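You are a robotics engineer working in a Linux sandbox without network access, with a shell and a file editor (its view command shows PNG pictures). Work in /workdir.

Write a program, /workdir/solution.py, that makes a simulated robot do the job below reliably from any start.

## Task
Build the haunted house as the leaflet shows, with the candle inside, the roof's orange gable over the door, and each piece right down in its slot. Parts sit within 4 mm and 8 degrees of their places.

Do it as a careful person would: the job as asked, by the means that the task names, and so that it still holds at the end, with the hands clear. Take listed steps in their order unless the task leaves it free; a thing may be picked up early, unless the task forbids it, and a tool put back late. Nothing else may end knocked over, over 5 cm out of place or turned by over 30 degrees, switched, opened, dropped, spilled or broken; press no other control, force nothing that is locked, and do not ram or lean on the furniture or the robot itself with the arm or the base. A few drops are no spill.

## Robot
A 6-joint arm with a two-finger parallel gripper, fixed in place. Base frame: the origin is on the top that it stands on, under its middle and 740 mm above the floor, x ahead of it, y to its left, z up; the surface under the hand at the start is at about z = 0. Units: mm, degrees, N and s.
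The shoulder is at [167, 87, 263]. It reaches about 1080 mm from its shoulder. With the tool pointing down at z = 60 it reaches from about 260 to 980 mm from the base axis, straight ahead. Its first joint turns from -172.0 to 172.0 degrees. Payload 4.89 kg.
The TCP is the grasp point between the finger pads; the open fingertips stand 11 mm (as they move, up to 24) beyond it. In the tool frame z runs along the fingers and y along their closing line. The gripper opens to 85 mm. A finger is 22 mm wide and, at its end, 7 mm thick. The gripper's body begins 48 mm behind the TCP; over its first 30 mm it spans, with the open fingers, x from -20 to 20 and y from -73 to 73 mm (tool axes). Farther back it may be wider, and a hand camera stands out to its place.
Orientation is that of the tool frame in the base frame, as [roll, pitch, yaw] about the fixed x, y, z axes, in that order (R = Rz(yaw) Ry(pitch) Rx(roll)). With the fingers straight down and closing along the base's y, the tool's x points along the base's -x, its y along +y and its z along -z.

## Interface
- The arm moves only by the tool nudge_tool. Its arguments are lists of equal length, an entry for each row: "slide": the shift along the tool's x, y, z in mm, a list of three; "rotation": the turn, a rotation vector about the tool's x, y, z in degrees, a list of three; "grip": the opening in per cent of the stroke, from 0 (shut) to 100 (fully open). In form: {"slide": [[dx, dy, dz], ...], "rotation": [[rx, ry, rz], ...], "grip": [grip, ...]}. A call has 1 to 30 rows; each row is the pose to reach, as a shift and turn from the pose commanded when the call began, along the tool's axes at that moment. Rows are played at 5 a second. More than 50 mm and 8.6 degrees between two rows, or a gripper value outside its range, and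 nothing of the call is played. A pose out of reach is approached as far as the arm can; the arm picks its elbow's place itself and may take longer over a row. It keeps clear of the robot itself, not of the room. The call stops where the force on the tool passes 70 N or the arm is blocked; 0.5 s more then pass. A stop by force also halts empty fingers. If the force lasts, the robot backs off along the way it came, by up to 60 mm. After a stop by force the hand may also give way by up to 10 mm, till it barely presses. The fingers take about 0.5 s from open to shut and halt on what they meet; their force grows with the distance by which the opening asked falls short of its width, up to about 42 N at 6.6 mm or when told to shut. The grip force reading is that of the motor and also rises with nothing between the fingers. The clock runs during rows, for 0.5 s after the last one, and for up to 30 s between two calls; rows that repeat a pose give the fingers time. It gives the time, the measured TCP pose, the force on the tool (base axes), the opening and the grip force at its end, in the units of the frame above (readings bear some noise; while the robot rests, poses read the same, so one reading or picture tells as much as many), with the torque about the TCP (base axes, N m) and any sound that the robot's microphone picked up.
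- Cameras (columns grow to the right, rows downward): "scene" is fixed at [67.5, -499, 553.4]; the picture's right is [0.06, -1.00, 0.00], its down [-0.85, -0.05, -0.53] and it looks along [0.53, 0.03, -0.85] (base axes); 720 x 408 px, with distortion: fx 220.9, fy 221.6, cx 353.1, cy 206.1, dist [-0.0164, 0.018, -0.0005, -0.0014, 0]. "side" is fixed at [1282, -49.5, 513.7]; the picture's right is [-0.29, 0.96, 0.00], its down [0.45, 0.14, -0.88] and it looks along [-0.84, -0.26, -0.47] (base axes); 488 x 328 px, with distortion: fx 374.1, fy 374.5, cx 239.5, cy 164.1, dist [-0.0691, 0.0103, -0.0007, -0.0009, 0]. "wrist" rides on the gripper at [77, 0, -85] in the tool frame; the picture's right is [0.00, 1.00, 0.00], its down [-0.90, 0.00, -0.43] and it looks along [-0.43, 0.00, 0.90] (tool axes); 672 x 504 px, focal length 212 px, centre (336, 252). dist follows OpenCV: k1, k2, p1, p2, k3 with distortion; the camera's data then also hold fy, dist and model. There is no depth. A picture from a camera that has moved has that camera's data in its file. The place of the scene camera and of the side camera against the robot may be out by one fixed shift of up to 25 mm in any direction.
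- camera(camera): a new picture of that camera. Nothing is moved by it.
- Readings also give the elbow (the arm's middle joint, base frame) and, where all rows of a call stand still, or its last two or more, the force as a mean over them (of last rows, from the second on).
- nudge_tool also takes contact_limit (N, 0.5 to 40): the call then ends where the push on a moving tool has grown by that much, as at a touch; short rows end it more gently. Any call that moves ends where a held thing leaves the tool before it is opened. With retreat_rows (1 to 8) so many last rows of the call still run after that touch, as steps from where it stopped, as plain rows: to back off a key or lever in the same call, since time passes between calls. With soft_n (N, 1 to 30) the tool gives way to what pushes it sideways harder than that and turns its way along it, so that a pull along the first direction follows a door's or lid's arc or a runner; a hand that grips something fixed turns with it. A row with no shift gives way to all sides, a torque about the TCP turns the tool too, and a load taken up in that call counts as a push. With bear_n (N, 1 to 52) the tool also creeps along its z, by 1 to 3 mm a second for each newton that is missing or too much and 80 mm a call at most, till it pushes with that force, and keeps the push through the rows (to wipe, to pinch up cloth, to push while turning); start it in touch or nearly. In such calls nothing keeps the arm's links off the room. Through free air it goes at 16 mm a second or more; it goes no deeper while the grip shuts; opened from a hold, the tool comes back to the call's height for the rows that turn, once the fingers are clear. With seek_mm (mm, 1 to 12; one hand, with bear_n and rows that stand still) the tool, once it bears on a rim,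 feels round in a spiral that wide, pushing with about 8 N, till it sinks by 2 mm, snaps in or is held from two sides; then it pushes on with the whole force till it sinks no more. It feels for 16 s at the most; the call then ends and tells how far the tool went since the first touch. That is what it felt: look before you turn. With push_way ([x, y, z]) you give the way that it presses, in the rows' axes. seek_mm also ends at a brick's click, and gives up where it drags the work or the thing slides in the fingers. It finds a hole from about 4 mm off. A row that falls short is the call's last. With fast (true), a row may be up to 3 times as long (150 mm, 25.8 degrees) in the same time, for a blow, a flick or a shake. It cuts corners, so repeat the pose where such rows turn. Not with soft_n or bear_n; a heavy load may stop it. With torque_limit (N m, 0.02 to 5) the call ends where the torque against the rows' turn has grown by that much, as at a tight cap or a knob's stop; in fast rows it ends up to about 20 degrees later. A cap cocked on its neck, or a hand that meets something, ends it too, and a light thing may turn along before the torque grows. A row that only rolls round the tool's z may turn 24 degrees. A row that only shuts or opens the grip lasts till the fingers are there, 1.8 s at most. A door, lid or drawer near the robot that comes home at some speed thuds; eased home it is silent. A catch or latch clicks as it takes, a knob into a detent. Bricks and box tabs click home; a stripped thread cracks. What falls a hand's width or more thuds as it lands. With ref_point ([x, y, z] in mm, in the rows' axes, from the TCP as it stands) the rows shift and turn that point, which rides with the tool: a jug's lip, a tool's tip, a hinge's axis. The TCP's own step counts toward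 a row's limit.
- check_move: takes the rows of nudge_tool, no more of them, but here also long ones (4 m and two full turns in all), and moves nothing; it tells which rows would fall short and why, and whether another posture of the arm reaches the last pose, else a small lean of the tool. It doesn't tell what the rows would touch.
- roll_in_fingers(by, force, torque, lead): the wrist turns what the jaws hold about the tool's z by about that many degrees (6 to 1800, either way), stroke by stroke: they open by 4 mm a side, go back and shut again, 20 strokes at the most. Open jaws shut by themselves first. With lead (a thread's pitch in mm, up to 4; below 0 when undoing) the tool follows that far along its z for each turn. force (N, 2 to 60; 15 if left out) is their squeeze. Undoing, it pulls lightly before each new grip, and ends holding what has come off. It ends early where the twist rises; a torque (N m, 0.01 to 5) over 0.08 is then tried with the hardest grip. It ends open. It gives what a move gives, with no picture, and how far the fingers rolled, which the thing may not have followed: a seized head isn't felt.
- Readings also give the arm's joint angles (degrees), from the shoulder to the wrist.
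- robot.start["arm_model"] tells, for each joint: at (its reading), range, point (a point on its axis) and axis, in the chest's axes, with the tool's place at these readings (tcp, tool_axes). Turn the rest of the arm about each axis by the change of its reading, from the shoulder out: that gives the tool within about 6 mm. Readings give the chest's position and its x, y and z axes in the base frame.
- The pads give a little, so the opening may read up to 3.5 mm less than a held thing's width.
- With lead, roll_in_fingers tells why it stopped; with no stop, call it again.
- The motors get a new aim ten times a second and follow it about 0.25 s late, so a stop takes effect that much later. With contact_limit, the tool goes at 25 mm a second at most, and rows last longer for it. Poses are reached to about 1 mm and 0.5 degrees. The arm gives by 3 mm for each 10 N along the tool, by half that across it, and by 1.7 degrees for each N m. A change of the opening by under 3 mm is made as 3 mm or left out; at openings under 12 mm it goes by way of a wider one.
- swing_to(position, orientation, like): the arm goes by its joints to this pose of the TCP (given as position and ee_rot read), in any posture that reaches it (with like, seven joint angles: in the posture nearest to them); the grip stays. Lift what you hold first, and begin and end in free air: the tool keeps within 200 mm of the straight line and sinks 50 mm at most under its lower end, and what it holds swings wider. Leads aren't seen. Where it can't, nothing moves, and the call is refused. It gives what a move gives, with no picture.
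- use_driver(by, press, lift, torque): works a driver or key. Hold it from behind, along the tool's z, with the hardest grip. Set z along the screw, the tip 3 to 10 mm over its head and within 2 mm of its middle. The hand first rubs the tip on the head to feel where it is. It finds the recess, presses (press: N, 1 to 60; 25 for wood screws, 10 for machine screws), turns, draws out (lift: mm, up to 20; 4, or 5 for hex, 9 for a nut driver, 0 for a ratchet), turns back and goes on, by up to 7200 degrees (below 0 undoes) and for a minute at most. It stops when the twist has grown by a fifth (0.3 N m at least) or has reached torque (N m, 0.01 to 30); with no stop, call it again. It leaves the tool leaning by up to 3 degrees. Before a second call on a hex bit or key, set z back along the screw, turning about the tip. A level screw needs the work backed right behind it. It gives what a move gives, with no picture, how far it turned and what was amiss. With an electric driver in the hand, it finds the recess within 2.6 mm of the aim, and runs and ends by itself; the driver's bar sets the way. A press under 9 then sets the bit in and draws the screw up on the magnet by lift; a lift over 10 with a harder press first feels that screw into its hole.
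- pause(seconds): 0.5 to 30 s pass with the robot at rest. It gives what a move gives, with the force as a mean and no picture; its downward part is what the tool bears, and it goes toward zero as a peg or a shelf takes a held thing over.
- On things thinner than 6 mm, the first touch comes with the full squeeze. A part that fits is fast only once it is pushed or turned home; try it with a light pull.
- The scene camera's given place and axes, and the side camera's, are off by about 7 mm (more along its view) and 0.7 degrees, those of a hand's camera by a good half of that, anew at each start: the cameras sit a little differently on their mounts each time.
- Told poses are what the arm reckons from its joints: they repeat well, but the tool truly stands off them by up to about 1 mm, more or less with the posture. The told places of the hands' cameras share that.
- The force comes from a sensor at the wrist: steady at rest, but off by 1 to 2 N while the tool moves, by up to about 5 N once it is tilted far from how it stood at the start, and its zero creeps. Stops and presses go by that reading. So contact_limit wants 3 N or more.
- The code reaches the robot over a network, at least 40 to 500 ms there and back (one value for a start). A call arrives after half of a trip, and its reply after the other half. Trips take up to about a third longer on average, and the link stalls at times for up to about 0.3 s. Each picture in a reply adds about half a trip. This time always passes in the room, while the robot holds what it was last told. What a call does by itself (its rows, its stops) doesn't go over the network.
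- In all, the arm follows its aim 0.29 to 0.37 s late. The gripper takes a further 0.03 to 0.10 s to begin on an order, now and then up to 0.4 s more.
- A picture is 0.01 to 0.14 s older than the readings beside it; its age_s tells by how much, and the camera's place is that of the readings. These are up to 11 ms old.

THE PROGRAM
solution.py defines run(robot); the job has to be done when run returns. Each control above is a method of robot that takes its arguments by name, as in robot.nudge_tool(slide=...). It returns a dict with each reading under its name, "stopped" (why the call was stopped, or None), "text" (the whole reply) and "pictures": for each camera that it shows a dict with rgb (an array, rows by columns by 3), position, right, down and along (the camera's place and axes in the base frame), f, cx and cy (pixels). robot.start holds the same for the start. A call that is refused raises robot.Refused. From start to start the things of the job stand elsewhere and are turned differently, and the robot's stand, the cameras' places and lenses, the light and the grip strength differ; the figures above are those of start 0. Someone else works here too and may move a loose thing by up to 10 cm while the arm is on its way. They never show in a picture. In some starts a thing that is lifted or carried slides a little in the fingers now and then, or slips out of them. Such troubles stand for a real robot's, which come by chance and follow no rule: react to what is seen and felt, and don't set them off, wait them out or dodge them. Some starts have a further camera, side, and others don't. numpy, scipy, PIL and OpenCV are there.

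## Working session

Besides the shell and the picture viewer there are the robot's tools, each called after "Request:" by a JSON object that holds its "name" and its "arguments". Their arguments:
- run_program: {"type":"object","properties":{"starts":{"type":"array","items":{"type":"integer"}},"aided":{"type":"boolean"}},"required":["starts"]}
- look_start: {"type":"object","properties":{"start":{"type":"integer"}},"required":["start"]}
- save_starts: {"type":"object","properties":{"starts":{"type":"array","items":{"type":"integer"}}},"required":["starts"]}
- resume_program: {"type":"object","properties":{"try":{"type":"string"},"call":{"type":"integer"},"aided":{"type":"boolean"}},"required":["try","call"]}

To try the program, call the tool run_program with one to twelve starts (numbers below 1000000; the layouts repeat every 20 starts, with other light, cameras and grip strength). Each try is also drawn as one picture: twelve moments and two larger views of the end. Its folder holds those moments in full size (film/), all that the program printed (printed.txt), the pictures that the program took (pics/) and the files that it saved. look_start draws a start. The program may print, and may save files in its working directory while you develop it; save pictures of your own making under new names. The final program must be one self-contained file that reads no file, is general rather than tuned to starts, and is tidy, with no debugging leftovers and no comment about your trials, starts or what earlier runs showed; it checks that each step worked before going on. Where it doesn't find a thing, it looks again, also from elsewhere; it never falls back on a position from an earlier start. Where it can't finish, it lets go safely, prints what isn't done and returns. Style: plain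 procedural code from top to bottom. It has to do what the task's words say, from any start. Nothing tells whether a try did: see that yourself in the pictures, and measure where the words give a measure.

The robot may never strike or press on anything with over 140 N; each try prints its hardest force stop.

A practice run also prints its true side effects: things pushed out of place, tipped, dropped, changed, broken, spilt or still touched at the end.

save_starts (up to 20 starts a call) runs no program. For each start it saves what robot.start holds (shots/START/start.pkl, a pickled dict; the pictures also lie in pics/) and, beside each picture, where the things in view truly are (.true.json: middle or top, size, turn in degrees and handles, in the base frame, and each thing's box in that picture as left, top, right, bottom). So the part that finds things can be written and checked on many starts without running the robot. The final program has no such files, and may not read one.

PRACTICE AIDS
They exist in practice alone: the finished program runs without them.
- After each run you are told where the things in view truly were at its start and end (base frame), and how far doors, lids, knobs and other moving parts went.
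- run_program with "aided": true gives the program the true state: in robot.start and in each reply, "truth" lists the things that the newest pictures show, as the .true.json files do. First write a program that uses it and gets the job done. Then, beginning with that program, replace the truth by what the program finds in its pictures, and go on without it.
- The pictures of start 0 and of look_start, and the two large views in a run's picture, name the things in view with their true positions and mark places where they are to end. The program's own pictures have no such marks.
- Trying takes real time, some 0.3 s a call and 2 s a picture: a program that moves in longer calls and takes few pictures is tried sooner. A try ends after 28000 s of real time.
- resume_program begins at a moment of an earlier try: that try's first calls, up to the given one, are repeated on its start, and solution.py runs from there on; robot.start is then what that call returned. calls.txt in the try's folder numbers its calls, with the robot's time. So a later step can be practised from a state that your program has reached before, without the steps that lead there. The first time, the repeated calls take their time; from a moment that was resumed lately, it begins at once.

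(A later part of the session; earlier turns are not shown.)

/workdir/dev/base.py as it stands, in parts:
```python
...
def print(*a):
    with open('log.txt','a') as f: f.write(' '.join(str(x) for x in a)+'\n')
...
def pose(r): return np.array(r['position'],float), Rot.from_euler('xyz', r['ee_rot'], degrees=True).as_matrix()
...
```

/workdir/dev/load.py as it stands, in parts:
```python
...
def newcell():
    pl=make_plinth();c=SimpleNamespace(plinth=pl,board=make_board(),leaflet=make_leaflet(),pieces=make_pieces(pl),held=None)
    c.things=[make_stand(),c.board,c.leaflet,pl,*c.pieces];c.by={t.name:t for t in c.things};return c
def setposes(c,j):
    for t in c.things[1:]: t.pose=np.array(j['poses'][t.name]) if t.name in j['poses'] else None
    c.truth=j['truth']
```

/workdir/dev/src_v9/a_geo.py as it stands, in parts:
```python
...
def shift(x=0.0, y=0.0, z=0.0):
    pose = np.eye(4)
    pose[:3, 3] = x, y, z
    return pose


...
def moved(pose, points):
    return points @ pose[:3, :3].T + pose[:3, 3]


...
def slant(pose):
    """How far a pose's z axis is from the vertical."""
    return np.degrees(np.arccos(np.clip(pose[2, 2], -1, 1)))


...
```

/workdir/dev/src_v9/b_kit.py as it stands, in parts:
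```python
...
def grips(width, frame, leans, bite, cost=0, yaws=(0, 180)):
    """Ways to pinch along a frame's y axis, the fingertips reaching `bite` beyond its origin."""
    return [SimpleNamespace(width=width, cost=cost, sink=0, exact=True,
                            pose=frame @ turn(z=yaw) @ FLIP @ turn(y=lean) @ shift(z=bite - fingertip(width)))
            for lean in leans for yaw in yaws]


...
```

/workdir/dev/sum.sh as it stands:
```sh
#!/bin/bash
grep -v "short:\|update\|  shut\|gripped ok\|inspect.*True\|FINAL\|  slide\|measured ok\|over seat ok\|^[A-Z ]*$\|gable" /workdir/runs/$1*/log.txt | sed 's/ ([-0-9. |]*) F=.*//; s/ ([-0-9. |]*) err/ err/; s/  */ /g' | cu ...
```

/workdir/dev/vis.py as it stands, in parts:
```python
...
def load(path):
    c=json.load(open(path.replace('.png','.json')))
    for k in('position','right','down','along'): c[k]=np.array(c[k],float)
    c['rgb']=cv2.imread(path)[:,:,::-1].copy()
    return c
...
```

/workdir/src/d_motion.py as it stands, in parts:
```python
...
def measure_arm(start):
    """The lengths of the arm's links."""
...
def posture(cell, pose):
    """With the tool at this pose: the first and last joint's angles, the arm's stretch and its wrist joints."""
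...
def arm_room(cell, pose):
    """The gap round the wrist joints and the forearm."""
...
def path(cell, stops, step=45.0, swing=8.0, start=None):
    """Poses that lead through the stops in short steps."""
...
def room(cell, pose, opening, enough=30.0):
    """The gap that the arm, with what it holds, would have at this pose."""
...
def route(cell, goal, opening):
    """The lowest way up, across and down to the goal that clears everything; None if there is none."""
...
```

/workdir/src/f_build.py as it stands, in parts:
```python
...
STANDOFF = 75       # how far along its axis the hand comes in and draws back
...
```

```bash
cd /workdir; dev/sum.sh 035_start249 170 | awk '!s[$0]++' | tail -42; grep -h " load " runs/035*/log.txt | awk '{print $NF}' | sort -n | tr '\n' ' '
```

```text
 confirm right wall fit 0.75 paint 0.65 loose err [-0. 0. 0.4] yaw -0.2 tilt 0/0
 plan right wall tested 31 2 [(48, 1, 0, 'seat', 'w5', 'lean 0 0', 'room 8.0 8.0')]
 hover right wall 0.82 (-0.3 -0.1 0.0 | 0.0 0.0 0.0)
 load right wall 1.1
2.9 2.7  confirm right wall fit 0.78 paint 0.42 plinth err [-0. -0.4 0.4] yaw -0.3 tilt 0/0
 confirm left wall fit 0.77 paint 0.70 board err [0.1 0. 0.5] yaw -0.1 tilt 0/0
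 plan left wall tested 4 2 [(54, 0, 0, 'seat', 'w5', 'lean 0 0', 'room 8.0 8.0')]
 load left wall 0.5
DROPPED left wall from K [-314. 44. 188.]
 SOUND ['heard: thud']
SETBACK the left wall slipped out of the fingers (practice)
 search left wall 65 [ 754. -349. 0.] [0.73, 0.73, 0.73, 0.73]
 confirm left wall fit 0.74 paint 0.73 loose err [-0.1 -0.6 -0.3] yaw -179.6 tilt 91/90
 confirm left wall fit 0.74 paint 0.72 loose err [-0.1 -0.4 0.2] yaw -179.6 tilt 91/90
 plan left wall tested 1194 30 [(54, 936, 53, 'table', 'w77', 'lean 45 45', 'room 5.5 5.5'), (53, 66, 2, 'holder', 'w5', 'lean 60 30', 'room 7.5 7.5'), (2, 0, 0, 'seat', 
 stopped F=[-2.0, -1.5, -0.4] w=85.0 g=0 STOP stopped in row 13: the arm was blocked; the commanded pose is now the measured one
SETBACK the arm was stopped on its way
 stopped F=[-1.8, -1.5, -0.4] w=85.0 g=0 STOP stopped in row 5: the arm was blocked (forearm on something outside); the commanded pose is now the measured one
SETBACK there is no place to look from
 stopped F=[-1.6, -1.3, -1.2] w=85.0 g=0 STOP stopped in row 3: the arm was blocked (forearm on something outside); the commanded pose is now the measured one
 stopped F=[-2.0, -1.3, -0.8] w=85.0 g=0 STOP stopped in row 2: the arm was blocked (forearm on something outside); the commanded pose is now the measured one
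 stopped F=[-2.0, -1.7, -0.8] w=85.0 g=0 STOP stopped in row 2: the arm was blocked (forearm on something outside); the commanded pose is now the measured one
 stopped F=[-1.8, -1.8, -0.3] w=85.0 g=0 STOP stopped in row 3: the arm was blocked (forearm on something outside); the commanded pose is now the measured one
 stopped F=[-1.8, -1.3, -0.8] w=85.0 g=0 STOP stopped in row 3: the arm was blocked (forearm on something outside); the commanded pose is now the measured one
 stopped F=[-1.8, -1.4, -0.7] w=85.0 g=0 STOP stopped in row 4: the arm was blocked (forearm on something outside); the commanded pose is now the measured one
 stopped F=[-1.6, -1.3, -0.1] w=85.0 g=0 STOP stopped in row 3: the arm was blocked (forearm on something outside); the commanded pose is now the measured one
 stopped F=[-2.2, -1.2, -0.3] w=85.0 g=0 STOP stopped in row 2: the arm was blocked (forearm on something outside); the commanded pose is now the measured one
 stopped F=[-1.8, -1.3, -0.5] w=85.0 g=0 STOP stopped in row 2: the arm was blocked (forearm on something outside); the commanded pose is now the measured one
 stopped F=[-1.8, -1.1, -0.1] w=85.0 g=0 STOP stopped in row 2: the arm was blocked (forearm on something outside); the commanded pose is now the measured one
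 stopped F=[-1.9, -1.2, -0.3] w=85.0 g=0 STOP stopped in row 2: the arm was blocked (forearm on something outside); the commanded pose is now the measured one
 stopped F=[-1.5, -1.1, -0.6] w=85.0 g=0 STOP stopped in row 2: the arm was blocked (forearm on something outside); the commanded pose is now the measured one
 stopped F=[-1.8, -1.1, -0.8] w=85.0 g=0 STOP stopped in row 2: the arm was blocked (forearm on something outside); the commanded pose is now the measured one
 stopped F=[-2.1, -1.3, -0.6] w=85.0 g=0 STOP stopped in row 2: the arm was blocked (forearm on something outside); the commanded pose is now the measured one
 stopped F=[-1.7, -1.7, -0.6] w=85.0 g=0 STOP stopped in row 2: the arm was blocked (forearm on something outside); the commanded pose is now the measured one
 stopped F=[-1.7, -1.3, -0.1] w=85.0 g=0 STOP stopped in row 2: the arm was blocked (forearm on something outside); the commanded pose is now the measured one
 stopped F=[-2.2, -1.5, -0.3] w=85.0 g=0 STOP stopped in row 2: the arm was blocked (forearm on something outside); the commanded pose is now the measured one
 stopped F=[-1.8, -2.0, -0.4] w=85.0 g=0 STOP stopped in row 3: the arm was blocked (forearm on something outside); the commanded pose is now the measured one
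 stopped F=[-1.8, -1.1, -0.6] w=85.0 g=0 STOP stopped in row 4: the arm was blocked (forearm on something outside); the commanded pose is now the measured one
 stopped F=[-1.5, -1.3, -0.7] w=85.0 g=0 STOP stopped in row 2: the arm was blocked (forearm on something outside); the commanded pose is now the measured one
 stopped F=[-1.6, -1.1, -0.4] w=85.0 g=0 STOP stopped in row 2: the arm was blocked (forearm on something outside); the commanded pose is now the measured one
 stopped F=[-1.3, -1.5, -0.4] w=85.0 g=0 STOP stopped in row 2: the arm was blocked (forearm on something outside); the commanded pose is now the measured one
 stopped F=[-1.5, -1.2, -0.5] w=85.0 g=0 STOP stopped in row 2: the arm was blocked (forearm on something outside); the commanded pose is now the measured one
-0.6 -0.2 0.0 0.2 0.2 0.3 0.4 0.4 0.4 0.4 0.4 0.5 0.5 0.5 0.5 0.5 0.5 0.5 0.5 0.5 0.5 0.6 0.6 0.6 0.6 0.6 0.6 0.6 0.6 0.6 0.7 0.7 0.7 0.7 0.7 0.7 0.8 0.8 0.8 0.8 0.8 0.8 0.8 0.8 0.9 0.9 0.9 0.9 0.9 0.9 0.9 1.0 1.0 1.0 1.0 1.0 1.0 1.0 1.0 1.0 1.0 1.0 1.0 1.1 1.1 1.1 1.1 1.1 1.1 1.1 1.2 1.2 1.2 1.2 1.2 1.2 1.2 1.2 1.3 1.3 1.3 1.3 1.3 1.3 1.3 1.3 1.4 1.4 1.4 1.4 1.4 1.4 1.5 1.6 1.7 1.8 
```

```bash
cd /workdir; ls runs/035_start249 | head -20; head -c 600 runs/035_start249/calls.txt; grep -n "blocked" runs/035_start249/calls.txt | head -3 | cut -c1-400; grep -n "blocked" runs/035_start242/calls.txt | head -3 | cut -c1-400; grep -n "blocked" runs/035_start252/calls.txt | head -3 | cut -c1-400; ls runs/035_start249/film; grep -c blocked runs/*/log.txt | grep -v ":0"
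```

```text
calls.txt
film
film.png
log.txt
pics
printed.txt
solution.py
views.jsonl
1 2.5 s nudge_tool
2 2.8 s check_move
3 3.1 s check_move
4 5.9 s nudge_tool
5 6.2 s camera
6 8.5 s check_move
7 8.8 s check_move
8 12.1 s nudge_tool
9 12.3 s camera
10 12.8 s check_move
11 13.0 s check_move
12 17.5 s nudge_tool
13 17.8 s camera
14 18.2 s check_move
15 18.5 s check_move
16 20.9 s nudge_tool
17 21.2 s camera
18 21.6 s check_move
19 21.9 s check_move
20 24.2 s nudge_tool
21 24.4 s camera
22 24.9 s check_move
23 25.1 s check_move
24 29.6 s nudge_tool
25 29.9 s camera
26 30.5 s check_move
27 30.8 s check_move
28 35.0 s nudge_tool
29 35.3 s camera
30 35.7 s check_move
31 36.0 s chec00_0s.png
01_24s.png
02_90s.png
03_119s.png
04_152s.png
05_193s.png
06_291s.png
07_377s.png
08_481s.png
09_598s.png
10_825s.png
11_932s.png
runs/035_start242/log.txt:25
runs/035_start249/log.txt:25
runs/035_start252/log.txt:24
```

View /workdir/runs/035_start249/film.png

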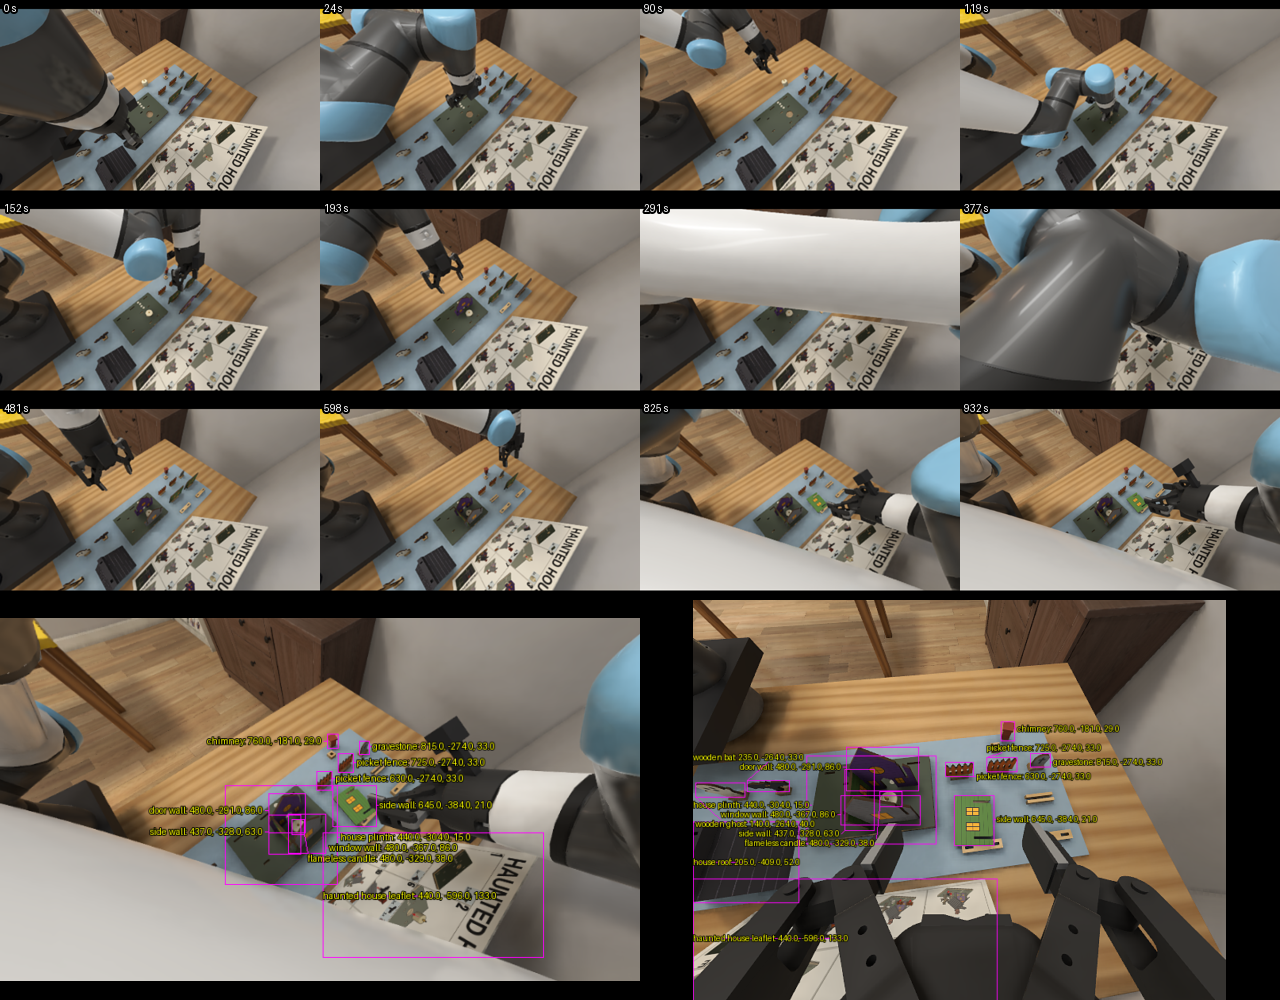

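View /workdir/runs/035_start242/film.png

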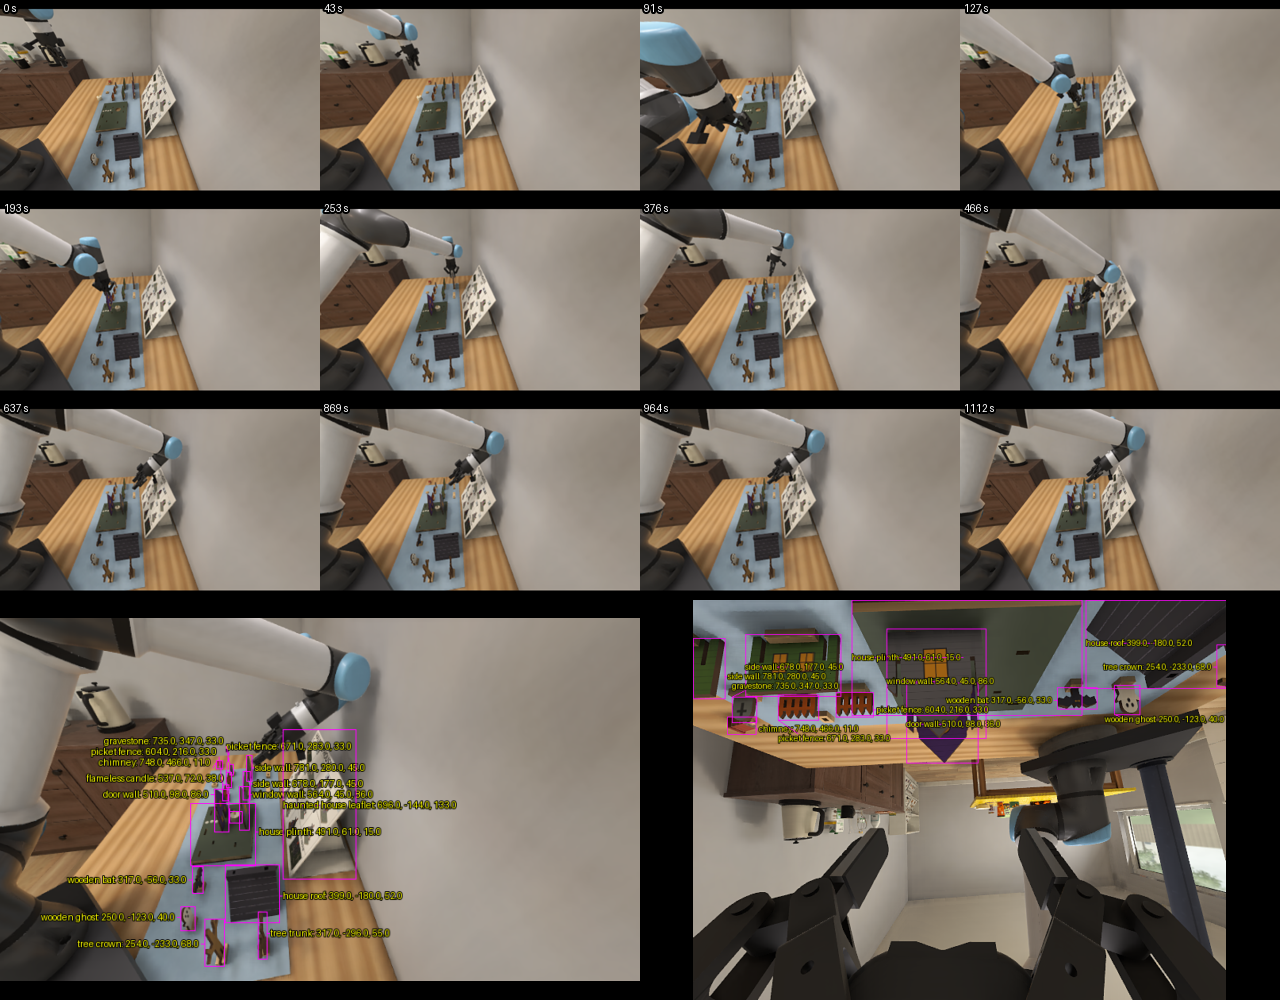

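```bash
cd /workdir; for s in 242 249 252; do echo == $s; grep -n -m1 -B14 "blocked" runs/035_start$s/log.txt | cut -c1-260; done
```

```text
== 242
62-  gripped ok d=[-0.4 -0.9 -0. ] tilt 89/90 w=75.1 fit 0.78
63-  load window wall 0.3
64-  over seat ok d=[-0.4 -0.5  1.1] tilt 0/1 w=75.1
65-  slide (0.3 0.0 0.3 | -0.0 -0.3 -0.0) 306 0.69 0.68
66-  measured ok d=[-0.4 -0.5  1.1] tilt 0/1 w=75.1
67-   update plinth 0.94 (0.6 -0.4 -0.0 | 0.0 0.0 0.1) err [-1.   0.2  0. ] yaw 0.1 tilt 0/0
68-  gap 0.1 (0.2 0.4 -0.3 | -0.2 -0.1 -0.1) F=[0.7, 1.3, 1.4] w=75.1 g=39 STOP
69-WINDOW WALL
70-     short: [213.  56. 224.] row 7, 8 (row 7: the arm would meet the robot's body; short by 56.0 mm and 28.0 degrees; no clear posture reaches the last pose from here; it does with the tool turned by [-11.0, 11.0, -2.0] degrees a
71-     short: [205.  -8. 224.] row 5, 6 (row 5: the arm would meet the robot's body; short by 79.0 mm and 22.0 degrees; no clear posture reaches the last pose from here)
72-     short: [192.  77. 288.] row 7, 8 (row 7: the arm would meet the robot's body; short by 7.0 mm and 3.0 degrees; no clear posture reaches the last pose from here; it does with the tool turned by [-11.0, 11.0, -2.0] degrees abo
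73-     short: [179. -23. 288.] row 4, 5, 6 (row 4: the arm would meet the robot's body; short by 4.0 mm and 1.0 degrees; no clear posture reaches the last pose from here)
74-     short: [154. -37. 351.] row 4, 5, 6 (row 4: the arm would meet the robot's body; short by 7.0 mm and 2.0 degrees; no clear posture reaches the last pose from here; it does with the tool turned by [8.0, 29.0, 3.0] degrees abo
75-SETBACK the window wall was not found
76:   stopped F=[0.7, 0.7, 1.2] w=85.2 g=0 STOP stopped in row 5: the arm was blocked (hand on something outside); the commanded pose is now the measured one
== 249
123-     short: [ 682. -354.  123.] row 7, 8, 9 (row 7: joint 3 at its end (1 is at the shoulder); short by 30.0 mm and 9.0 degrees; another posture of the arm reaches the last pose)
124-     short: [ 670. -354.  125.] row 5, 6, 7 (row 5: joint 3 at its end (1 is at the shoulder); short by 26.0 mm and 27.0 degrees; another posture of the arm reaches the last pose)
125-     short: [ 670. -354.  125.] row 7, 8, 9 (row 7: joint 3 at its end (1 is at the shoulder); short by 38.0 mm and 13.0 degrees; another posture of the arm reaches the last pose)
126-     short: [ 670. -354.  125.] row 4, 5, 6 (row 4: joint 3 at its end (1 is at the shoulder); short by 25.0 mm and 15.0 degrees; another posture of the arm reaches the last pose)
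127-     short: [ 670. -354.  125.] row 8, 9, 10 (row 8: joint 3 at its end (1 is at the shoulder); short by 36.0 mm and 12.0 degrees; another posture of the arm reaches the last pose)
128-     short: [ 682. -354.  123.] row 3, 4, 5 (row 3: joint 3 at its end (1 is at the shoulder); short by 22.0 mm and 12.0 degrees; another posture of the arm reaches the last pose)
129-     short: [ 682. -354.  123.] row 7, 8, 9 (row 7: joint 3 at its end (1 is at the shoulder); short by 30.0 mm and 9.0 degrees; another posture of the arm reaches the last pose)
130-     short: [449. -63. 109.] row 5, 6, 7, 8 (row 5: the arm would meet the robot's body; short by 54.0 mm and 0.0 degrees; another posture of the arm reaches the last pose)
131-     short: [449. -63. 109.] row 7, 8, 9, 10 (row 7: the arm would meet the robot's body; short by 54.0 mm and 0.0 degrees; another posture of the arm reaches the last pose)
132-     short: [449. -63. 104.] row 5, 6, 7, 8 (row 5: the arm would meet the robot's body; short by 56.0 mm and 0.0 degrees; another posture of the arm reaches the last pose)
133-     short: [449. -63. 104.] row 7, 8, 9, 10 (row 7: the arm would meet the robot's body; short by 56.0 mm and 0.0 degrees; another posture of the arm reaches the last pose)
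134-     short: [449. -63.  99.] row 5, 6, 7, 8 (row 5: the arm would meet the robot's body; short by 59.0 mm and 0.0 degrees; another posture of the arm reaches the last pose)
135-     short: [449. -63.  99.] row 7, 8, 9, 10 (row 7: the arm would meet the robot's body; short by 59.0 mm and 0.0 degrees; another posture of the arm reaches the last pose)
136-  plan left wall tested 1194 30 [(54, 936, 53, 'table', 'w77', 'lean 45 45', 'room 5.5 5.5'), (53, 66, 2, 'holder', 'w5', 'lean 60 30', 'room 7.5 7.5'), (2, 0, 0, 'seat', 'w5', 'lean 0 0', 'room 8.0 8.0')]
137:   stopped F=[-2.0, -1.5, -0.4] w=85.0 g=0 STOP stopped in row 13: the arm was blocked; the commanded pose is now the measured one
== 252
78-  hover window wall 0.77 (-0.3 -0.0 -1.8 | -0.0 0.0 0.0)
79-  shut F=[1.7, 0.6, 1.9] w=75.3 g=34 off (-0.5 0.7 -0.7 | 0.1 -0.1 0.1)
80-  gripped ok d=[-1.  -0.5 -0.1] tilt 90/90 w=75.3 fit 0.85
81-  load window wall 1.0
82-  over seat ok d=[-0.8  0.  -0.1] tilt 0/0 w=75.3
83-  slide (0.7 0.0 -1.1 | -0.0 0.3 0.0) 118 0.66 0.63
84-  measured ok d=[-0.8  0.  -0.1] tilt 0/0 w=75.3
85-   update plinth 0.87 (0.3 -0.9 0.0 | 0.0 0.0 0.0) err [-0.2  0.9  0. ] yaw -0.1 tilt 0/0
86-  gap 0.5 (0.4 -0.0 -0.3 | 0.0 0.1 -0.1) F=[-1.6, 0.9, 3.1] w=75.3 g=33 STOP
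87-WINDOW WALL
88-     short: [242.  30. 223.] row 4, 5 (row 4: the arm would meet the robot's body; short by 11.0 mm and 3.0 degrees; no clear posture reaches the last pose from here; it does with the tool turned by [8.0, 13.0, -2.0] degrees abou
89-     short: [157.  42. 287.] row 4, 5 (row 4: the arm would meet the robot's body; short by 66.0 mm and 7.0 degrees; no clear posture reaches the last pose from here)
90-     short: [136.  63. 350.] row 5, 6 (row 5: the arm would meet the robot's body; short by 73.0 mm and 8.0 degrees; no clear posture reaches the last pose from here; it does with the tool turned by [-21.0, 21.0, -4.0] degrees ab
91-SETBACK the window wall was not found
92:   stopped F=[-1.4, 0.7, 1.7] w=85.0 g=0 STOP stopped in row 6: the arm was blocked (hand on something outside); the commanded pose is now the measured one
```

```bash
cd /workdir; cat dev/load.py; export OMP_NUM_THREADS=1 OPENBLAS_NUM_THREADS=1; sed -n 1,40p runs/035_start242/printed.txt | cut -c1-200 | uniq -c | head; tail -5 runs/035_start252/log.txt | cut -c1-200; python - <<'E'
import pickle
s=pickle.load(open('/workdir/shots/0/start.pkl','rb'))
print(s['arm_model'])
E
```

```text
import sys,glob,json,re,time,os
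for f in sorted(glob.glob('/workdir/src/*.py')): exec(compile(open(f).read(),f,'exec'))
CAM=np.eye(4);CAM[:3,0]=0,1,0;CAM[:3,2]=-np.sin(np.radians(25.5)),0,np.cos(np.radians(25.5));CAM[:3,1]=np.cross(CAM[:3,2],CAM[:3,0]);CAM[:3,3]=77,0,-85
def loadview(f,mount=np.eye(4),w=85,tint=1):
    c=json.load(open(f.replace('.png','.json')));c['rgb']=cv2.imread(f)[:,:,::-1].copy()
    v=make_view(c,mount,tint,placed(jaws(round(w)),camera_pose(c)@inv(CAM)));v.raw=c['rgb'];v.name=f[-13:-10];return v
def overlay(item,pose,v,size=440,others=(),zoom=1.15,col=(0,255,255),im=None):
    P,uv,n=seen_edges(item,pose,v,others)
    c=project(v,moved(pose,item.corners)).clip(-50,700);m=(c.min(0)+c.max(0))/2;s=size/(np.ptp(c,axis=0).max()*zoom+4)
    M=np.array([[-s,0,size/2+s*m[0]],[0,-s,size/2+s*m[1]]]);im=cv2.warpAffine(v.raw,M,(size,size),flags=cv2.INTER_CUBIC)
    im=np.clip(255*(im/230.)**0.7,0,255).astype('uint8');t=n[:,::-1]*[1,-1]*min(.7,4/s)
    for a,b in zip(uv-t,uv+t): cv2.line(im,tuple(((M@[*a,1])*16).astype(int)),tuple(((M@[*b,1])*16).astype(int)),col,1,cv2.LINE_AA,4)
    cv2.putText(im,v.name,(3,14),0,.5,(255,0,0));return im
def sheet(ims,cols,f='/workdir/pics/a.png'):
    ims=list(ims)
    while len(ims)%cols: ims.append(ims[0]*0)
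    cv2.imwrite(f,np.vstack([np.hstack(ims[i:i+cols]) for i in range(0,len(ims),cols)])[:,:,::-1])
def pics(run): return sorted(glob.glob(f'/workdir/runs/{run}/pics/*wrist.png'),key=lambda f:int(f.split('/')[-1].split('_')[0]))
def runviews(run):
    run=glob.glob(f'/workdir/runs/{run}*')[0].split('/')[-1]
    J=[json.loads(l) for l in open(f'/workdir/runs/{run}/views.jsonl')];fs=pics(run)[1:];out=[]
    for j,f in zip(J,fs):
        out.append(SimpleNamespace(f=f,j=j,load=lambda f=f,j=j:loadview(f,np.array(J[-1]['mount']),j['width'],np.array(J[-1].get('tint',1),np.float32))))
    return out
def newcell():
    pl=make_plinth();c=SimpleNamespace(plinth=pl,board=make_board(),leaflet=make_leaflet(),pieces=make_pieces(pl),held=None)
    c.things=[make_stand(),c.board,c.leaflet,pl,*c.pieces];c.by={t.name:t for t in c.things};return c
def setposes(c,j):
    for t in c.things[1:]: t.pose=np.array(j['poses'][t.name]) if t.name in j['poses'] else None
    c.truth=j['truth']
      1 Setback: the window wall slipped out of the fingers (practice).
      1 Setback: the window wall was not found.
     24 Setback: there is no place to look from.
      1 Not done: window wall, right wall, left wall, roof, bat, chimney, trunk, crown, gravestone, ghost, right fence, left fence.
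FINAL crown err [-0.5  0.6 -0. ] yaw -0.1 tilt 0/0
FINAL gravestone err [ 1.5 -0.5  0.3] yaw -0.1 tilt 0/0
FINAL ghost err [0.2 0.2 0.3] yaw -0.1 tilt 0/0
FINAL right fence err [ 0.4 -0.1 -0.2] yaw -0.1 tilt 0/0
FINAL left fence err [ 0.7 -0.  -0.2] yaw -0.1 tilt 0/0
{'at': [-51.05, 8.56, 0.0, 98.39, 106.94, 90.04, -51.03], 'range': [[-170.0, 170.0], [-95.0, 112.0], [0.0, 0.0], [2.0, 164.0], [-66.0, 273.0], [-170.0, 170.0], [-175.0, 175.0]], 'point': [[60.0, 0.0, 0.0], [167.3, 86.8, 0.0], [167.3, 86.8, 0.0], [105.2, -44.8, 420.3], [340.9, -336.4, 306.0], [439.7, -256.6, 306.0], [502.5, -334.3, 206.0]], 'axis': [[0.0, 0.0, 1.0], [0.7777, 0.6287, 0.0], [0.0, 0.0, 0.0], [0.7777, 0.6287, 0.0], [-0.7777, -0.6287, 0.0], [-0.6287, 0.7777, 0.0002], [-0.0007, -0.0002, -1.0]], 'slides': [False, False, False, False, False, False, False], 'tcp': [502.4, -334.4, 63.9], 'tool_axes': [[-1.0, 0.0003, 0.0007], [0.0003, 1.0, -0.0002], [-0.0007, -0.0002, -1.0]]}
```

```bash
cd /workdir; export OMP_NUM_THREADS=1 OPENBLAS_NUM_THREADS=1; cat > dev/blocked.py <<'E'
exec(open('dev/load.py').read())
import pickle
np.set_printoptions(suppress=True,precision=1,linewidth=170)
for s in (242,249,252):
    J=[json.loads(l) for l in open(f'runs/035_start{s}/views.jsonl')]
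    c=newcell(); st=pickle.load(open(f'shots/{s%20}/start.pkl','rb')); c.arm=measure_arm(st)
    for p in c.pieces: p.likely=None
    for j in J[-3:]:
        setposes(c,j); T=np.array(j['tool']); P=posture(c,T); B=inv(c.board.pose)
        print(s,j['n'],'tool',moved(B,T[:3,3]),'lean',round(180-slant(T)),'joints',moved(B,P.joints).tolist() and moved(B,P.joints).round().tolist(),'arm_room',round(arm_room(c,T),1),'room',round(room(c,T,85),1))
    print([t for t in j['truth'] if 'leaflet' in t['name']], c.arm)
E
python dev/blocked.py; python - <<'E'
import json
for s in (0,2,3,5,12):
    for t in json.load(open(f'/workdir/shots/{s}/pics/000_scene.true.json')):
        if 'leaflet' in t['name']: print(s,t)
E
```

```text
242 42 tool [ -42.4 -218.8   19.3] lean 44 joints [[-164.0, -102.0, 193.0], [-103.0, -140.0, 262.0], [-32.0, -26.0, 262.0]] arm_room 41.7 room 3.6
242 43 tool [-40.5  78.8 157.5] lean 45 joints [[-40.0, 249.0, 330.0], [-8.0, 182.0, 396.0], [113.0, 239.0, 396.0]] arm_room 78.4 room 30.0
242 44 tool [-29.5 133.6 269.6] lean 56 joints [[-43.0, 334.0, 405.0], [-21.0, 280.0, 486.0], [103.0, 332.0, 486.0]] arm_room -6.5 room -24.5
[{'name': 'haunted house leaflet', 'centre': [696.0, -144.0, 133.0], 'size': [420.0, 193.0, 265.0], 'yaw': -135.0, 'tilt': 0, 'foot_top_z': [0.0, 265.0]}] namespace(shoulder=array([ 60. ,   0.1, 262.9]), offset=np.float64(134.02772), upper=np.float64(425.06407157989383), fore=np.float64(392.0687795696725), link=np.float64(100.04356705275305), hand=np.float64(242.04002630500335))
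249 71 tool [-210.5   79.7  158.9] lean 4 joints [[-228.0, 80.0, 400.0], [-155.0, 12.0, 406.0], [-63.0, 110.0, 406.0]] arm_room 195.4 room 30.0
249 72 tool [-207.6   75.2  159. ] lean 4 joints [[-216.0, 61.0, 401.0], [-142.0, -7.0, 399.0], [-52.0, 92.0, 399.0]] arm_room 180.8 room 30.0
249 73 tool [-168.8  147.7  251.4] lean 46 joints [[-145.0, 320.0, 420.0], [-106.0, 253.0, 483.0], [10.0, 321.0, 483.0]] arm_room 6.4 room -11.5
[{'name': 'haunted house leaflet', 'centre': [440.0, -596.0, 133.0], 'size': [420.0, 193.0, 265.0], 'yaw': 180.0, 'tilt': 0, 'foot_top_z': [0.0, 265.0]}] namespace(shoulder=array([ 60. ,   0. , 263.1]), offset=np.float64(133.9589), upper=np.float64(425.0073144530822), fore=np.float64(392.000328398987), link=np.float64(99.93988654882135), hand=np.float64(242.07001376597904))
252 55 tool [ -21.4 -263.9   18.4] lean 45 joints [[-22.0, -435.0, 189.0], [77.0, -423.0, 201.0], [61.0, -290.0, 201.0]] arm_room 68.1 room 2.7
252 56 tool [-39.1  79.5 157.9] lean 45 joints [[-39.0, 250.0, 329.0], [-13.0, 182.0, 398.0], [112.0, 230.0, 398.0]] arm_room 77.2 room 30.0
252 57 tool [-34.5 121.5 289.5] lean 61 joints [[-41.0, 334.0, 405.0], [-26.0, 287.0, 492.0], [102.0, 329.0, 492.0]] arm_room -6.4 room -22.5
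[{'name': 'haunted house leaflet', 'centre': [660.0, -179.0, 133.0], 'size': [420.0, 193.0, 265.0], 'yaw': -135.0, 'tilt': 0, 'foot_top_z': [0.0, 265.0]}] namespace(shoulder=array([ 60.,   0., 263.]), offset=np.float64(133.99428), upper=np.float64(425.0334180751933), fore=np.float64(391.99534014039364), link=np.float64(100.06622126869163), hand=np.float64(242.0200519339725))Traceback (most recent call last):
  File "<stdin>", line 4, in <module>
TypeError: string indices must be integers, not 'str'
```

```bash
cd /workdir; export OMP_NUM_THREADS=1 OPENBLAS_NUM_THREADS=1; cat > dev/blocked2.py <<'E'
exec(open('dev/load.py').read())
import pickle
np.set_printoptions(suppress=True,precision=1,linewidth=170)
s=249
J=[json.loads(l) for l in open(f'runs/035_start{s}/views.jsonl')]
c=newcell(); st=pickle.load(open(f'shots/{s%20}/start.pkl','rb')); c.arm=measure_arm(st)
for p in c.pieces: p.likely=None
setposes(c,J[-1]); c.tool=np.array(J[-2]['tool']); B=inv(c.board.pose)
reachable=lambda *a: True
p=c.by['left wall']; g=p.grips[936]; goal=p.pose@g.pose@shift(z=-STANDOFF)
stops=route(c,goal,85)
for i,T in enumerate(path(c,stops)):
    P=posture(c,T); print(i+1,moved(B,T[:3,3]),'lean',round(180-slant(T)),moved(B,P.joints).round().tolist(),'arm_room',round(arm_room(c,T),1),'room',round(room(c,T,85),1),'stretch %.3f first %.0f last %.0f'%(P.stretch,P.first,P.last))
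E
python dev/blocked2.py; dev/sum.sh 035_start241 210 | awk '!s[$0]++' | tail -42
```

```text
1 [-207.6   75.2  159. ] lean 4 [[-216.0, 61.0, 401.0], [-142.0, -7.0, 399.0], [-52.0, 92.0, 399.0]] arm_room 180.8 room 30.0 stretch 0.736 first -43 last 78
2 [-206.5   81.3  159. ] lean 2 [[-211.0, 89.0, 401.0], [-139.0, 19.0, 404.0], [-45.0, 115.0, 404.0]] arm_room 188.4 room 30.0 stretch 0.751 first -45 last 73
3 [-205.3   87.3  159. ] lean 7 [[-205.0, 118.0, 399.0], [-137.0, 46.0, 408.0], [-40.0, 138.0, 408.0]] arm_room 189.7 room 30.0 stretch 0.767 first -47 last 68
4 [-204.2   93.3  159. ] lean 13 [[-200.0, 146.0, 395.0], [-134.0, 72.0, 411.0], [-34.0, 161.0, 411.0]] arm_room 166.3 room 30.0 stretch 0.784 first -48 last 63
5 [-203.    99.4  159. ] lean 18 [[-195.0, 173.0, 389.0], [-132.0, 99.0, 411.0], [-30.0, 185.0, 411.0]] arm_room 142.7 room 30.0 stretch 0.801 first -50 last 58
6 [-201.9  105.4  159. ] lean 23 [[-190.0, 200.0, 381.0], [-131.0, 125.0, 410.0], [-26.0, 209.0, 410.0]] arm_room 119.0 room 30.0 stretch 0.820 first -52 last 53
7 [-200.7  111.4  159. ] lean 29 [[-185.0, 227.0, 371.0], [-129.0, 152.0, 408.0], [-22.0, 232.0, 408.0]] arm_room 95.1 room 30.0 stretch 0.839 first -53 last 48
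8 [-199.6  117.5  159. ] lean 34 [[-180.0, 252.0, 360.0], [-128.0, 179.0, 403.0], [-19.0, 256.0, 403.0]] arm_room 71.2 room 30.0 stretch 0.859 first -55 last 42
9 [-198.5  123.5  159. ] lean 39 [[-176.0, 276.0, 346.0], [-128.0, 205.0, 398.0], [-17.0, 280.0, 398.0]] arm_room 47.3 room 30.0 stretch 0.880 first -56 last 37
10 [-197.3  129.5  159. ] lean 45 [[-171.0, 298.0, 331.0], [-128.0, 231.0, 390.0], [-15.0, 304.0, 390.0]] arm_room 23.5 room 10.0 stretch 0.901 first -57 last 31
11 [-197.3  129.5  124.4] lean 45 [[-171.0, 298.0, 296.0], [-128.0, 231.0, 356.0], [-15.0, 304.0, 356.0]] arm_room 23.5 room 10.0 stretch 0.895 first -57 last 31
12 [-197.3  129.5   89.7] lean 45 [[-171.0, 298.0, 261.0], [-128.0, 231.0, 321.0], [-15.0, 304.0, 321.0]] arm_room 6.4 room 3.3 stretch 0.890 first -57 last 31
 load gravestone 0.8
DROPPED gravestone from K [-375. -30. 214.]
SETBACK the gravestone slipped out of the fingers (practice)
 search gravestone 130 [ 865. -225. 0.] [0.81, 0.81, 0.81, 0.21]
 confirm gravestone fit 0.89 paint 0.80 board err [-0.7 -0.2 0.6] yaw -0.0 tilt 0/0
 confirm gravestone fit 0.84 paint 0.82 board err [-0.7 -0.1 0.3] yaw 1.1 tilt 0/0
 plan gravestone tested 5 2 [(20, 169, 0, 'seat', 'w32', 'lean 0 0', 'room 8.0 8.0')]
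 load gravestone 1.0
0.3  confirm gravestone fit 0.89 paint 0.70 plinth err [-0.7 0.1 0.7] yaw 1.1 tilt 0/0
 confirm ghost fit 0.81 paint 0.85 board err [-0.2 0.3 0.2] yaw -0.1 tilt 0/0
 plan ghost tested 179 8 [(22, 2, 4, 'holder', 'w5', 'lean 10 10', 'room 8.0 8.0'), (4, 0, 0, 'seat', 'w5', 'lean 0 0', 'room 8.0 3.5')]
 load ghost 0.4
-0.1  confirm ghost fit 0.81 paint 0.82 board err [0.2 0.7 0.2] yaw 0.2 tilt 0/0
 plan ghost tested 49 2 [(22, 0, 0, 'seat', 'w5', 'lean 0 0', 'room 8.0 3.5')]
 load ghost 0.6
9.8  MISS (-2.8 0.4 -4.2 | 0.2 0.1 0.0) time: 1451.2 position: [435.6, -220.4, 69.3] ee_rot: [-179.8, 0.1, 180.0] wrist_force: [3.5, 2.5, 11.6] ft_torque: [-0.04, -0.2, 0.01] gripper_width: 4.8 grip_force: 17.7 joi
-5.5  confirm ghost fit 0.76 paint 0.60 loose err [-0.6 0.5 1. ] yaw -173.3 tilt 82/82
 confirm ghost fit 0.79 paint 0.61 loose err [-0.3 -0. 0.3] yaw -173.1 tilt 82/82
SETBACK no grip reaches the ghost
 confirm ghost fit 0.77 paint 0.61 loose err [-0.4 0.5 0.8] yaw -173.9 tilt 82/82
 confirm right fence fit 0.76 paint 0.34 board err [-0.8 -0.1 -0.3] yaw -0.1 tilt 0/0
 plan right fence tested 46 2 [(20, 214, 1, 'seat', 'w60', 'lean 15 15', 'room 7.5 5.5')]
 load right fence 0.5
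DROPPED right fence from K [-175. -33. 259.]
SETBACK the right fence slipped out of the fingers (practice)
 search right fence 167 [ 664. -221. 0.] [0.8, 0.8, 0.8, 0.8]
 confirm right fence fit 0.86 paint 0.29 loose err [-0.2 -0. -0.7] yaw -179.8 tilt 91/90
 confirm right fence fit 0.80 paint 0.38 loose err [-0.3 -0.3 -0.2] yaw 180.0 tilt 88/90
 plan right fence tested 21 2 [(20, 745, 0, 'seat', 'w59', 'lean 43 45', 'room 4.6 8.0')]
 hover right fence 0.81 (0.2 -0.0 -0.3 | 0.0 -0.0 -0.0)
 over seat SLID d=[ 0.1 -0.2 0.2] tilt 0/3 w=60.0
 measured SLID d=[ 0.1 -0.2 0.2] tilt 0/3 w=60.0
5.9 -6.5  confirm right fence fit 0.78 paint 0.45 plinth err [-0.9 -0.1 0.3] yaw 179.6 tilt 0/0
 confirm left fence fit 0.76 paint 0.35 board err [-0.6 -0.5 -0.9] yaw -0.0 tilt 0/0
 plan left fence tested 26 2 [(22, 215, 0, 'seat', 'w60', 'lean 15 15', 'room 8.0 5.5')]
 load left fence 0.2
9.5  MISS (-1.7 0.2 -4.9 | 0.2 0.2 -0.1) time: 1756.4 position: [577.0, -185.1, 46.9] ee_rot: [-179.8, 14.7, 90.1] wrist_force: [-4.1, 2.0, 13.7] ft_torque: [-0.09, -0.1, 0.04] gripper_width: 60.0 grip_force: 19.7 
-4.5  MISS (1.8 0.1 4.8 | 0.0 -0.1 0.0) time: 1760.2 position: [577.3, -165.5, 114.3] ee_rot: [-179.8, 14.8, 90.1] wrist_force: [-0.8, 0.6, 0.8] ft_torque: [-0.06, -0.16, 0.04] gripper_width: 73.2 grip_force: 0.1 jo
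SETBACK the arm was stopped on its way
 confirm left fence fit 0.73 paint 0.52 plinth err [-0.3 0.1 0.2] yaw -0.0 tilt 0/0
 confirm ghost fit 0.80 paint 0.56 loose err [-0.7 0.7 0.6] yaw -174.6 tilt 82/82
 confirm ghost fit 0.80 paint 0.55 loose err [-0.7 0.6 0.7] yaw -173.8 tilt 82/82
```

```bash
cd /workdir; for r in runs/03[2-5]*; do echo $r $(grep "  shut" $r/log.txt | sed 's/.* g=\([0-9]*\).*/\1/' | tr '\n' ' '); done; grep -n -B9 -A4 "MISS" runs/035_start241/log.txt | cut -c1-200
```

```text
runs/032_start142 26 23 23 24 24 26 26 23 26 26 26 24 20 20 25 26 24 23 26 23 26 26
runs/032_start152 34 33 32 32 32 34 32 35 33 33 32 35 32 35 34
runs/032_start184 27 25 24 24 25 27 25 27 25 24 24 26 24 27 26
runs/032_start187 33 32 31 32 31 34 32 34 34 32 32 34 31 31 31 34 34
runs/032_start191 36 35 35 35 36 37 35 38 36 36 35 38 36 38 38
runs/032_start198 28 27 26 26 26 28 26 27 27 26 27 26 29 28
runs/033_start198 28 26 26 26 26 27 29 29 26 28 29 27 27 27 26 26 29 29
runs/033_start205 40 39 39 39 39 39 42 40 39 42 39 40 42
runs/033_start210 26 24 23 24 24 25 25 27 26 23 23 26 25 24 25 26 26 24 24 24 24 23 23 26 26
runs/033_start213 37 36 35 35 35 38 35 35 38 38 36 38 38 38 37 36 36 36 35 35 38 38
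runs/033_start216 32 30 30 30 30 33 30 29 33 30 33 30 33 1 33 33 33 30 31 31 33 32 34 32 31 33 30 30 30 33 33
runs/033_start219 39 37 37 37 37 40 40 37 38 40 40 38 38 38 37 38 38 37 40 40
runs/034_start205 40 39 39 39 42 41 39 39 39 40 39 40 39 40 40 40 39 42 40 39 42 39 42 42 40 38 39
runs/034_start222 33 32 31 32 31 31 31 31 34 32 34 34 34 32 32 32 31 33 31 33 33
runs/034_start223 32 31 30 30 30 33 31 32 32 33 31 31 30 32 30 33 33
runs/034_start226 33 32 31 31 32 32 34 32 33 34 31 32 31 31 31 31 33 34
runs/034_start232 25 23 22 22 22 22 25 23 25 25 23 23 23 22 25 22 24 25
runs/034_start234 21 19 19 18 21 21 19 18 18 21 18 21 21 21 18 19 18 18 18 21 21
runs/035_start240 31 29 29 0 0 27 29 32 32 29 29 29 32 32 29 29 30 30 29 29 32 32 32 29 29 30 32 30 32 29 0 0 0 32 32
runs/035_start241 20 18 18 19 17 18 18 18 20 20 18 20 18 18 17 20 18 17 20 20 20
runs/035_start242 42 40 40 40 39
runs/035_start245 37 35 35 34 37 35 38 35 35 35 37 38 38 35 35 39 37 35 29 38 37 36 35 36 38 38 35 38 38 38
runs/035_start249 30 29 28 30 28 28 28
runs/035_start252 37 35 35 34 34 34
261-  confirm ghost fit 0.81 paint 0.82 board (0.5 0.6 -0.1 | 0.1 -0.0 0.2) err [0.2 0.7 0.2] yaw 0.2 tilt 0/0
262-  plan ghost tested 49 2 [(22, 0, 0, 'seat', 'w5', 'lean 0 0', 'room 8.0 3.5')]
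263-  shut F=[-0.7, 1.4, 0.5] w=4.8 g=17 off (-0.1 0.1 -0.4 | 0.2 -0.2 0.1)
264-  gripped ok d=[ 0.2 -1.   0.3] tilt 0/0 w=4.8 fit 0.80
265-  load ghost 0.6
266-  over seat ok d=[ 0.1 -0.8 -0. ] tilt 0/0 w=5.2
267-  measured ok d=[ 0.1 -0.8 -0. ] tilt 0/0 w=5.2
268-   update plinth 0.82 (0.7 0.4 0.0 | 0.0 0.0 0.1) err [-1.3 -0.4  0. ] yaw 0.0 tilt 0/0
269-  gap 9.8 (-0.6 0.1 -9.8 | -0.1 -0.1 0.0) F=[0.1, 0.7, 0.8] w=4.8 g=18 STOP
270:   MISS (-2.8 0.4 -4.2 | 0.2 0.1 0.0) time: 1451.2 position: [435.6, -220.4, 69.3] ee_rot: [-179.8, 0.1, 180.0] wrist_force: [3.5, 2.5, 11.6] ft_torque: [-0.04, -0.2, 0.01] gripper_width: 4.8 grip
271-  gap -5.5 (-2.8 0.4 5.5 | 0.2 0.1 0.0) F=[3.5, 2.5, 11.6] w=4.8 g=18
272-GHOST
273-   update plinth 0.9 (-0.7 -0.0 0.0 | 0.0 0.0 0.0) err [-0.5 -0.4  0. ] yaw 0.0 tilt 0/0
274-  confirm ghost fit 0.76 paint 0.60 loose (-12.9 -3.2 17.7 | -117.3 1.0 135.9) err [-0.6  0.5  1. ] yaw -173.3 tilt 82/82
--
332-  plan left fence tested 26 2 [(22, 215, 0, 'seat', 'w60', 'lean 15 15', 'room 8.0 5.5')]
333-  shut F=[-0.7, 0.9, 2.3] w=60.0 g=20 off (-0.2 0.0 -0.5 | -0.2 0.1 0.1)
334-  gripped ok d=[ 0.2  0.2 -0.3] tilt 0/0 w=60.0 fit 0.68
335-  load left fence 0.2
336-  over seat ok d=[-0.1  0.6  0.1] tilt 0/0 w=60.0
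337-  slide (0.0 0.0 -0.1 | -0.0 -1.0 -0.0) 211 0.67 0.67
338-  measured ok d=[-0.1  0.6  0.1] tilt 0/0 w=60.0
339-   update plinth 0.91 (0.4 0.3 0.0 | 0.0 0.0 -0.0) err [-0.9 -0.7  0. ] yaw -0.0 tilt 0/0
340-  gap 9.5 (-2.2 0.6 -9.2 | -0.1 -0.1 -0.1) F=[0.1, 1.7, 0.5] w=60.0 g=20 STOP
341:   MISS (-1.7 0.2 -4.9 | 0.2 0.2 -0.1) time: 1756.4 position: [577.0, -185.1, 46.9] ee_rot: [-179.8, 14.7, 90.1] wrist_force: [-4.1, 2.0, 13.7] ft_torque: [-0.09, -0.1, 0.04] gripper_width: 60.0 g
342-  gap -4.5 (0.8 0.2 4.5 | 0.2 0.2 -0.1) F=[-4.1, 2.0, 13.7] w=60.0 g=20
343:   MISS (1.8 0.1 4.8 | 0.0 -0.1 0.0) time: 1760.2 position: [577.3, -165.5, 114.3] ee_rot: [-179.8, 14.8, 90.1] wrist_force: [-0.8, 0.6, 0.8] ft_torque: [-0.06, -0.16, 0.04] gripper_width: 73.2 gr
344-SETBACK the arm was stopped on its way
345-   update plinth 0.88 (0.0 -0.1 0.0 | 0.0 0.0 -0.0) err [-0.9 -0.6  0. ] yaw -0.0 tilt 0/0
346-  inspect roof 0.75 share 1.19 True err [-0.9 -0.6  0.1] yaw -0.0 tilt 0/0
347-  inspect bat 0.51 share 1.27 True err [-0.9  0.4  0.4] yaw -0.0 tilt 0/0
```

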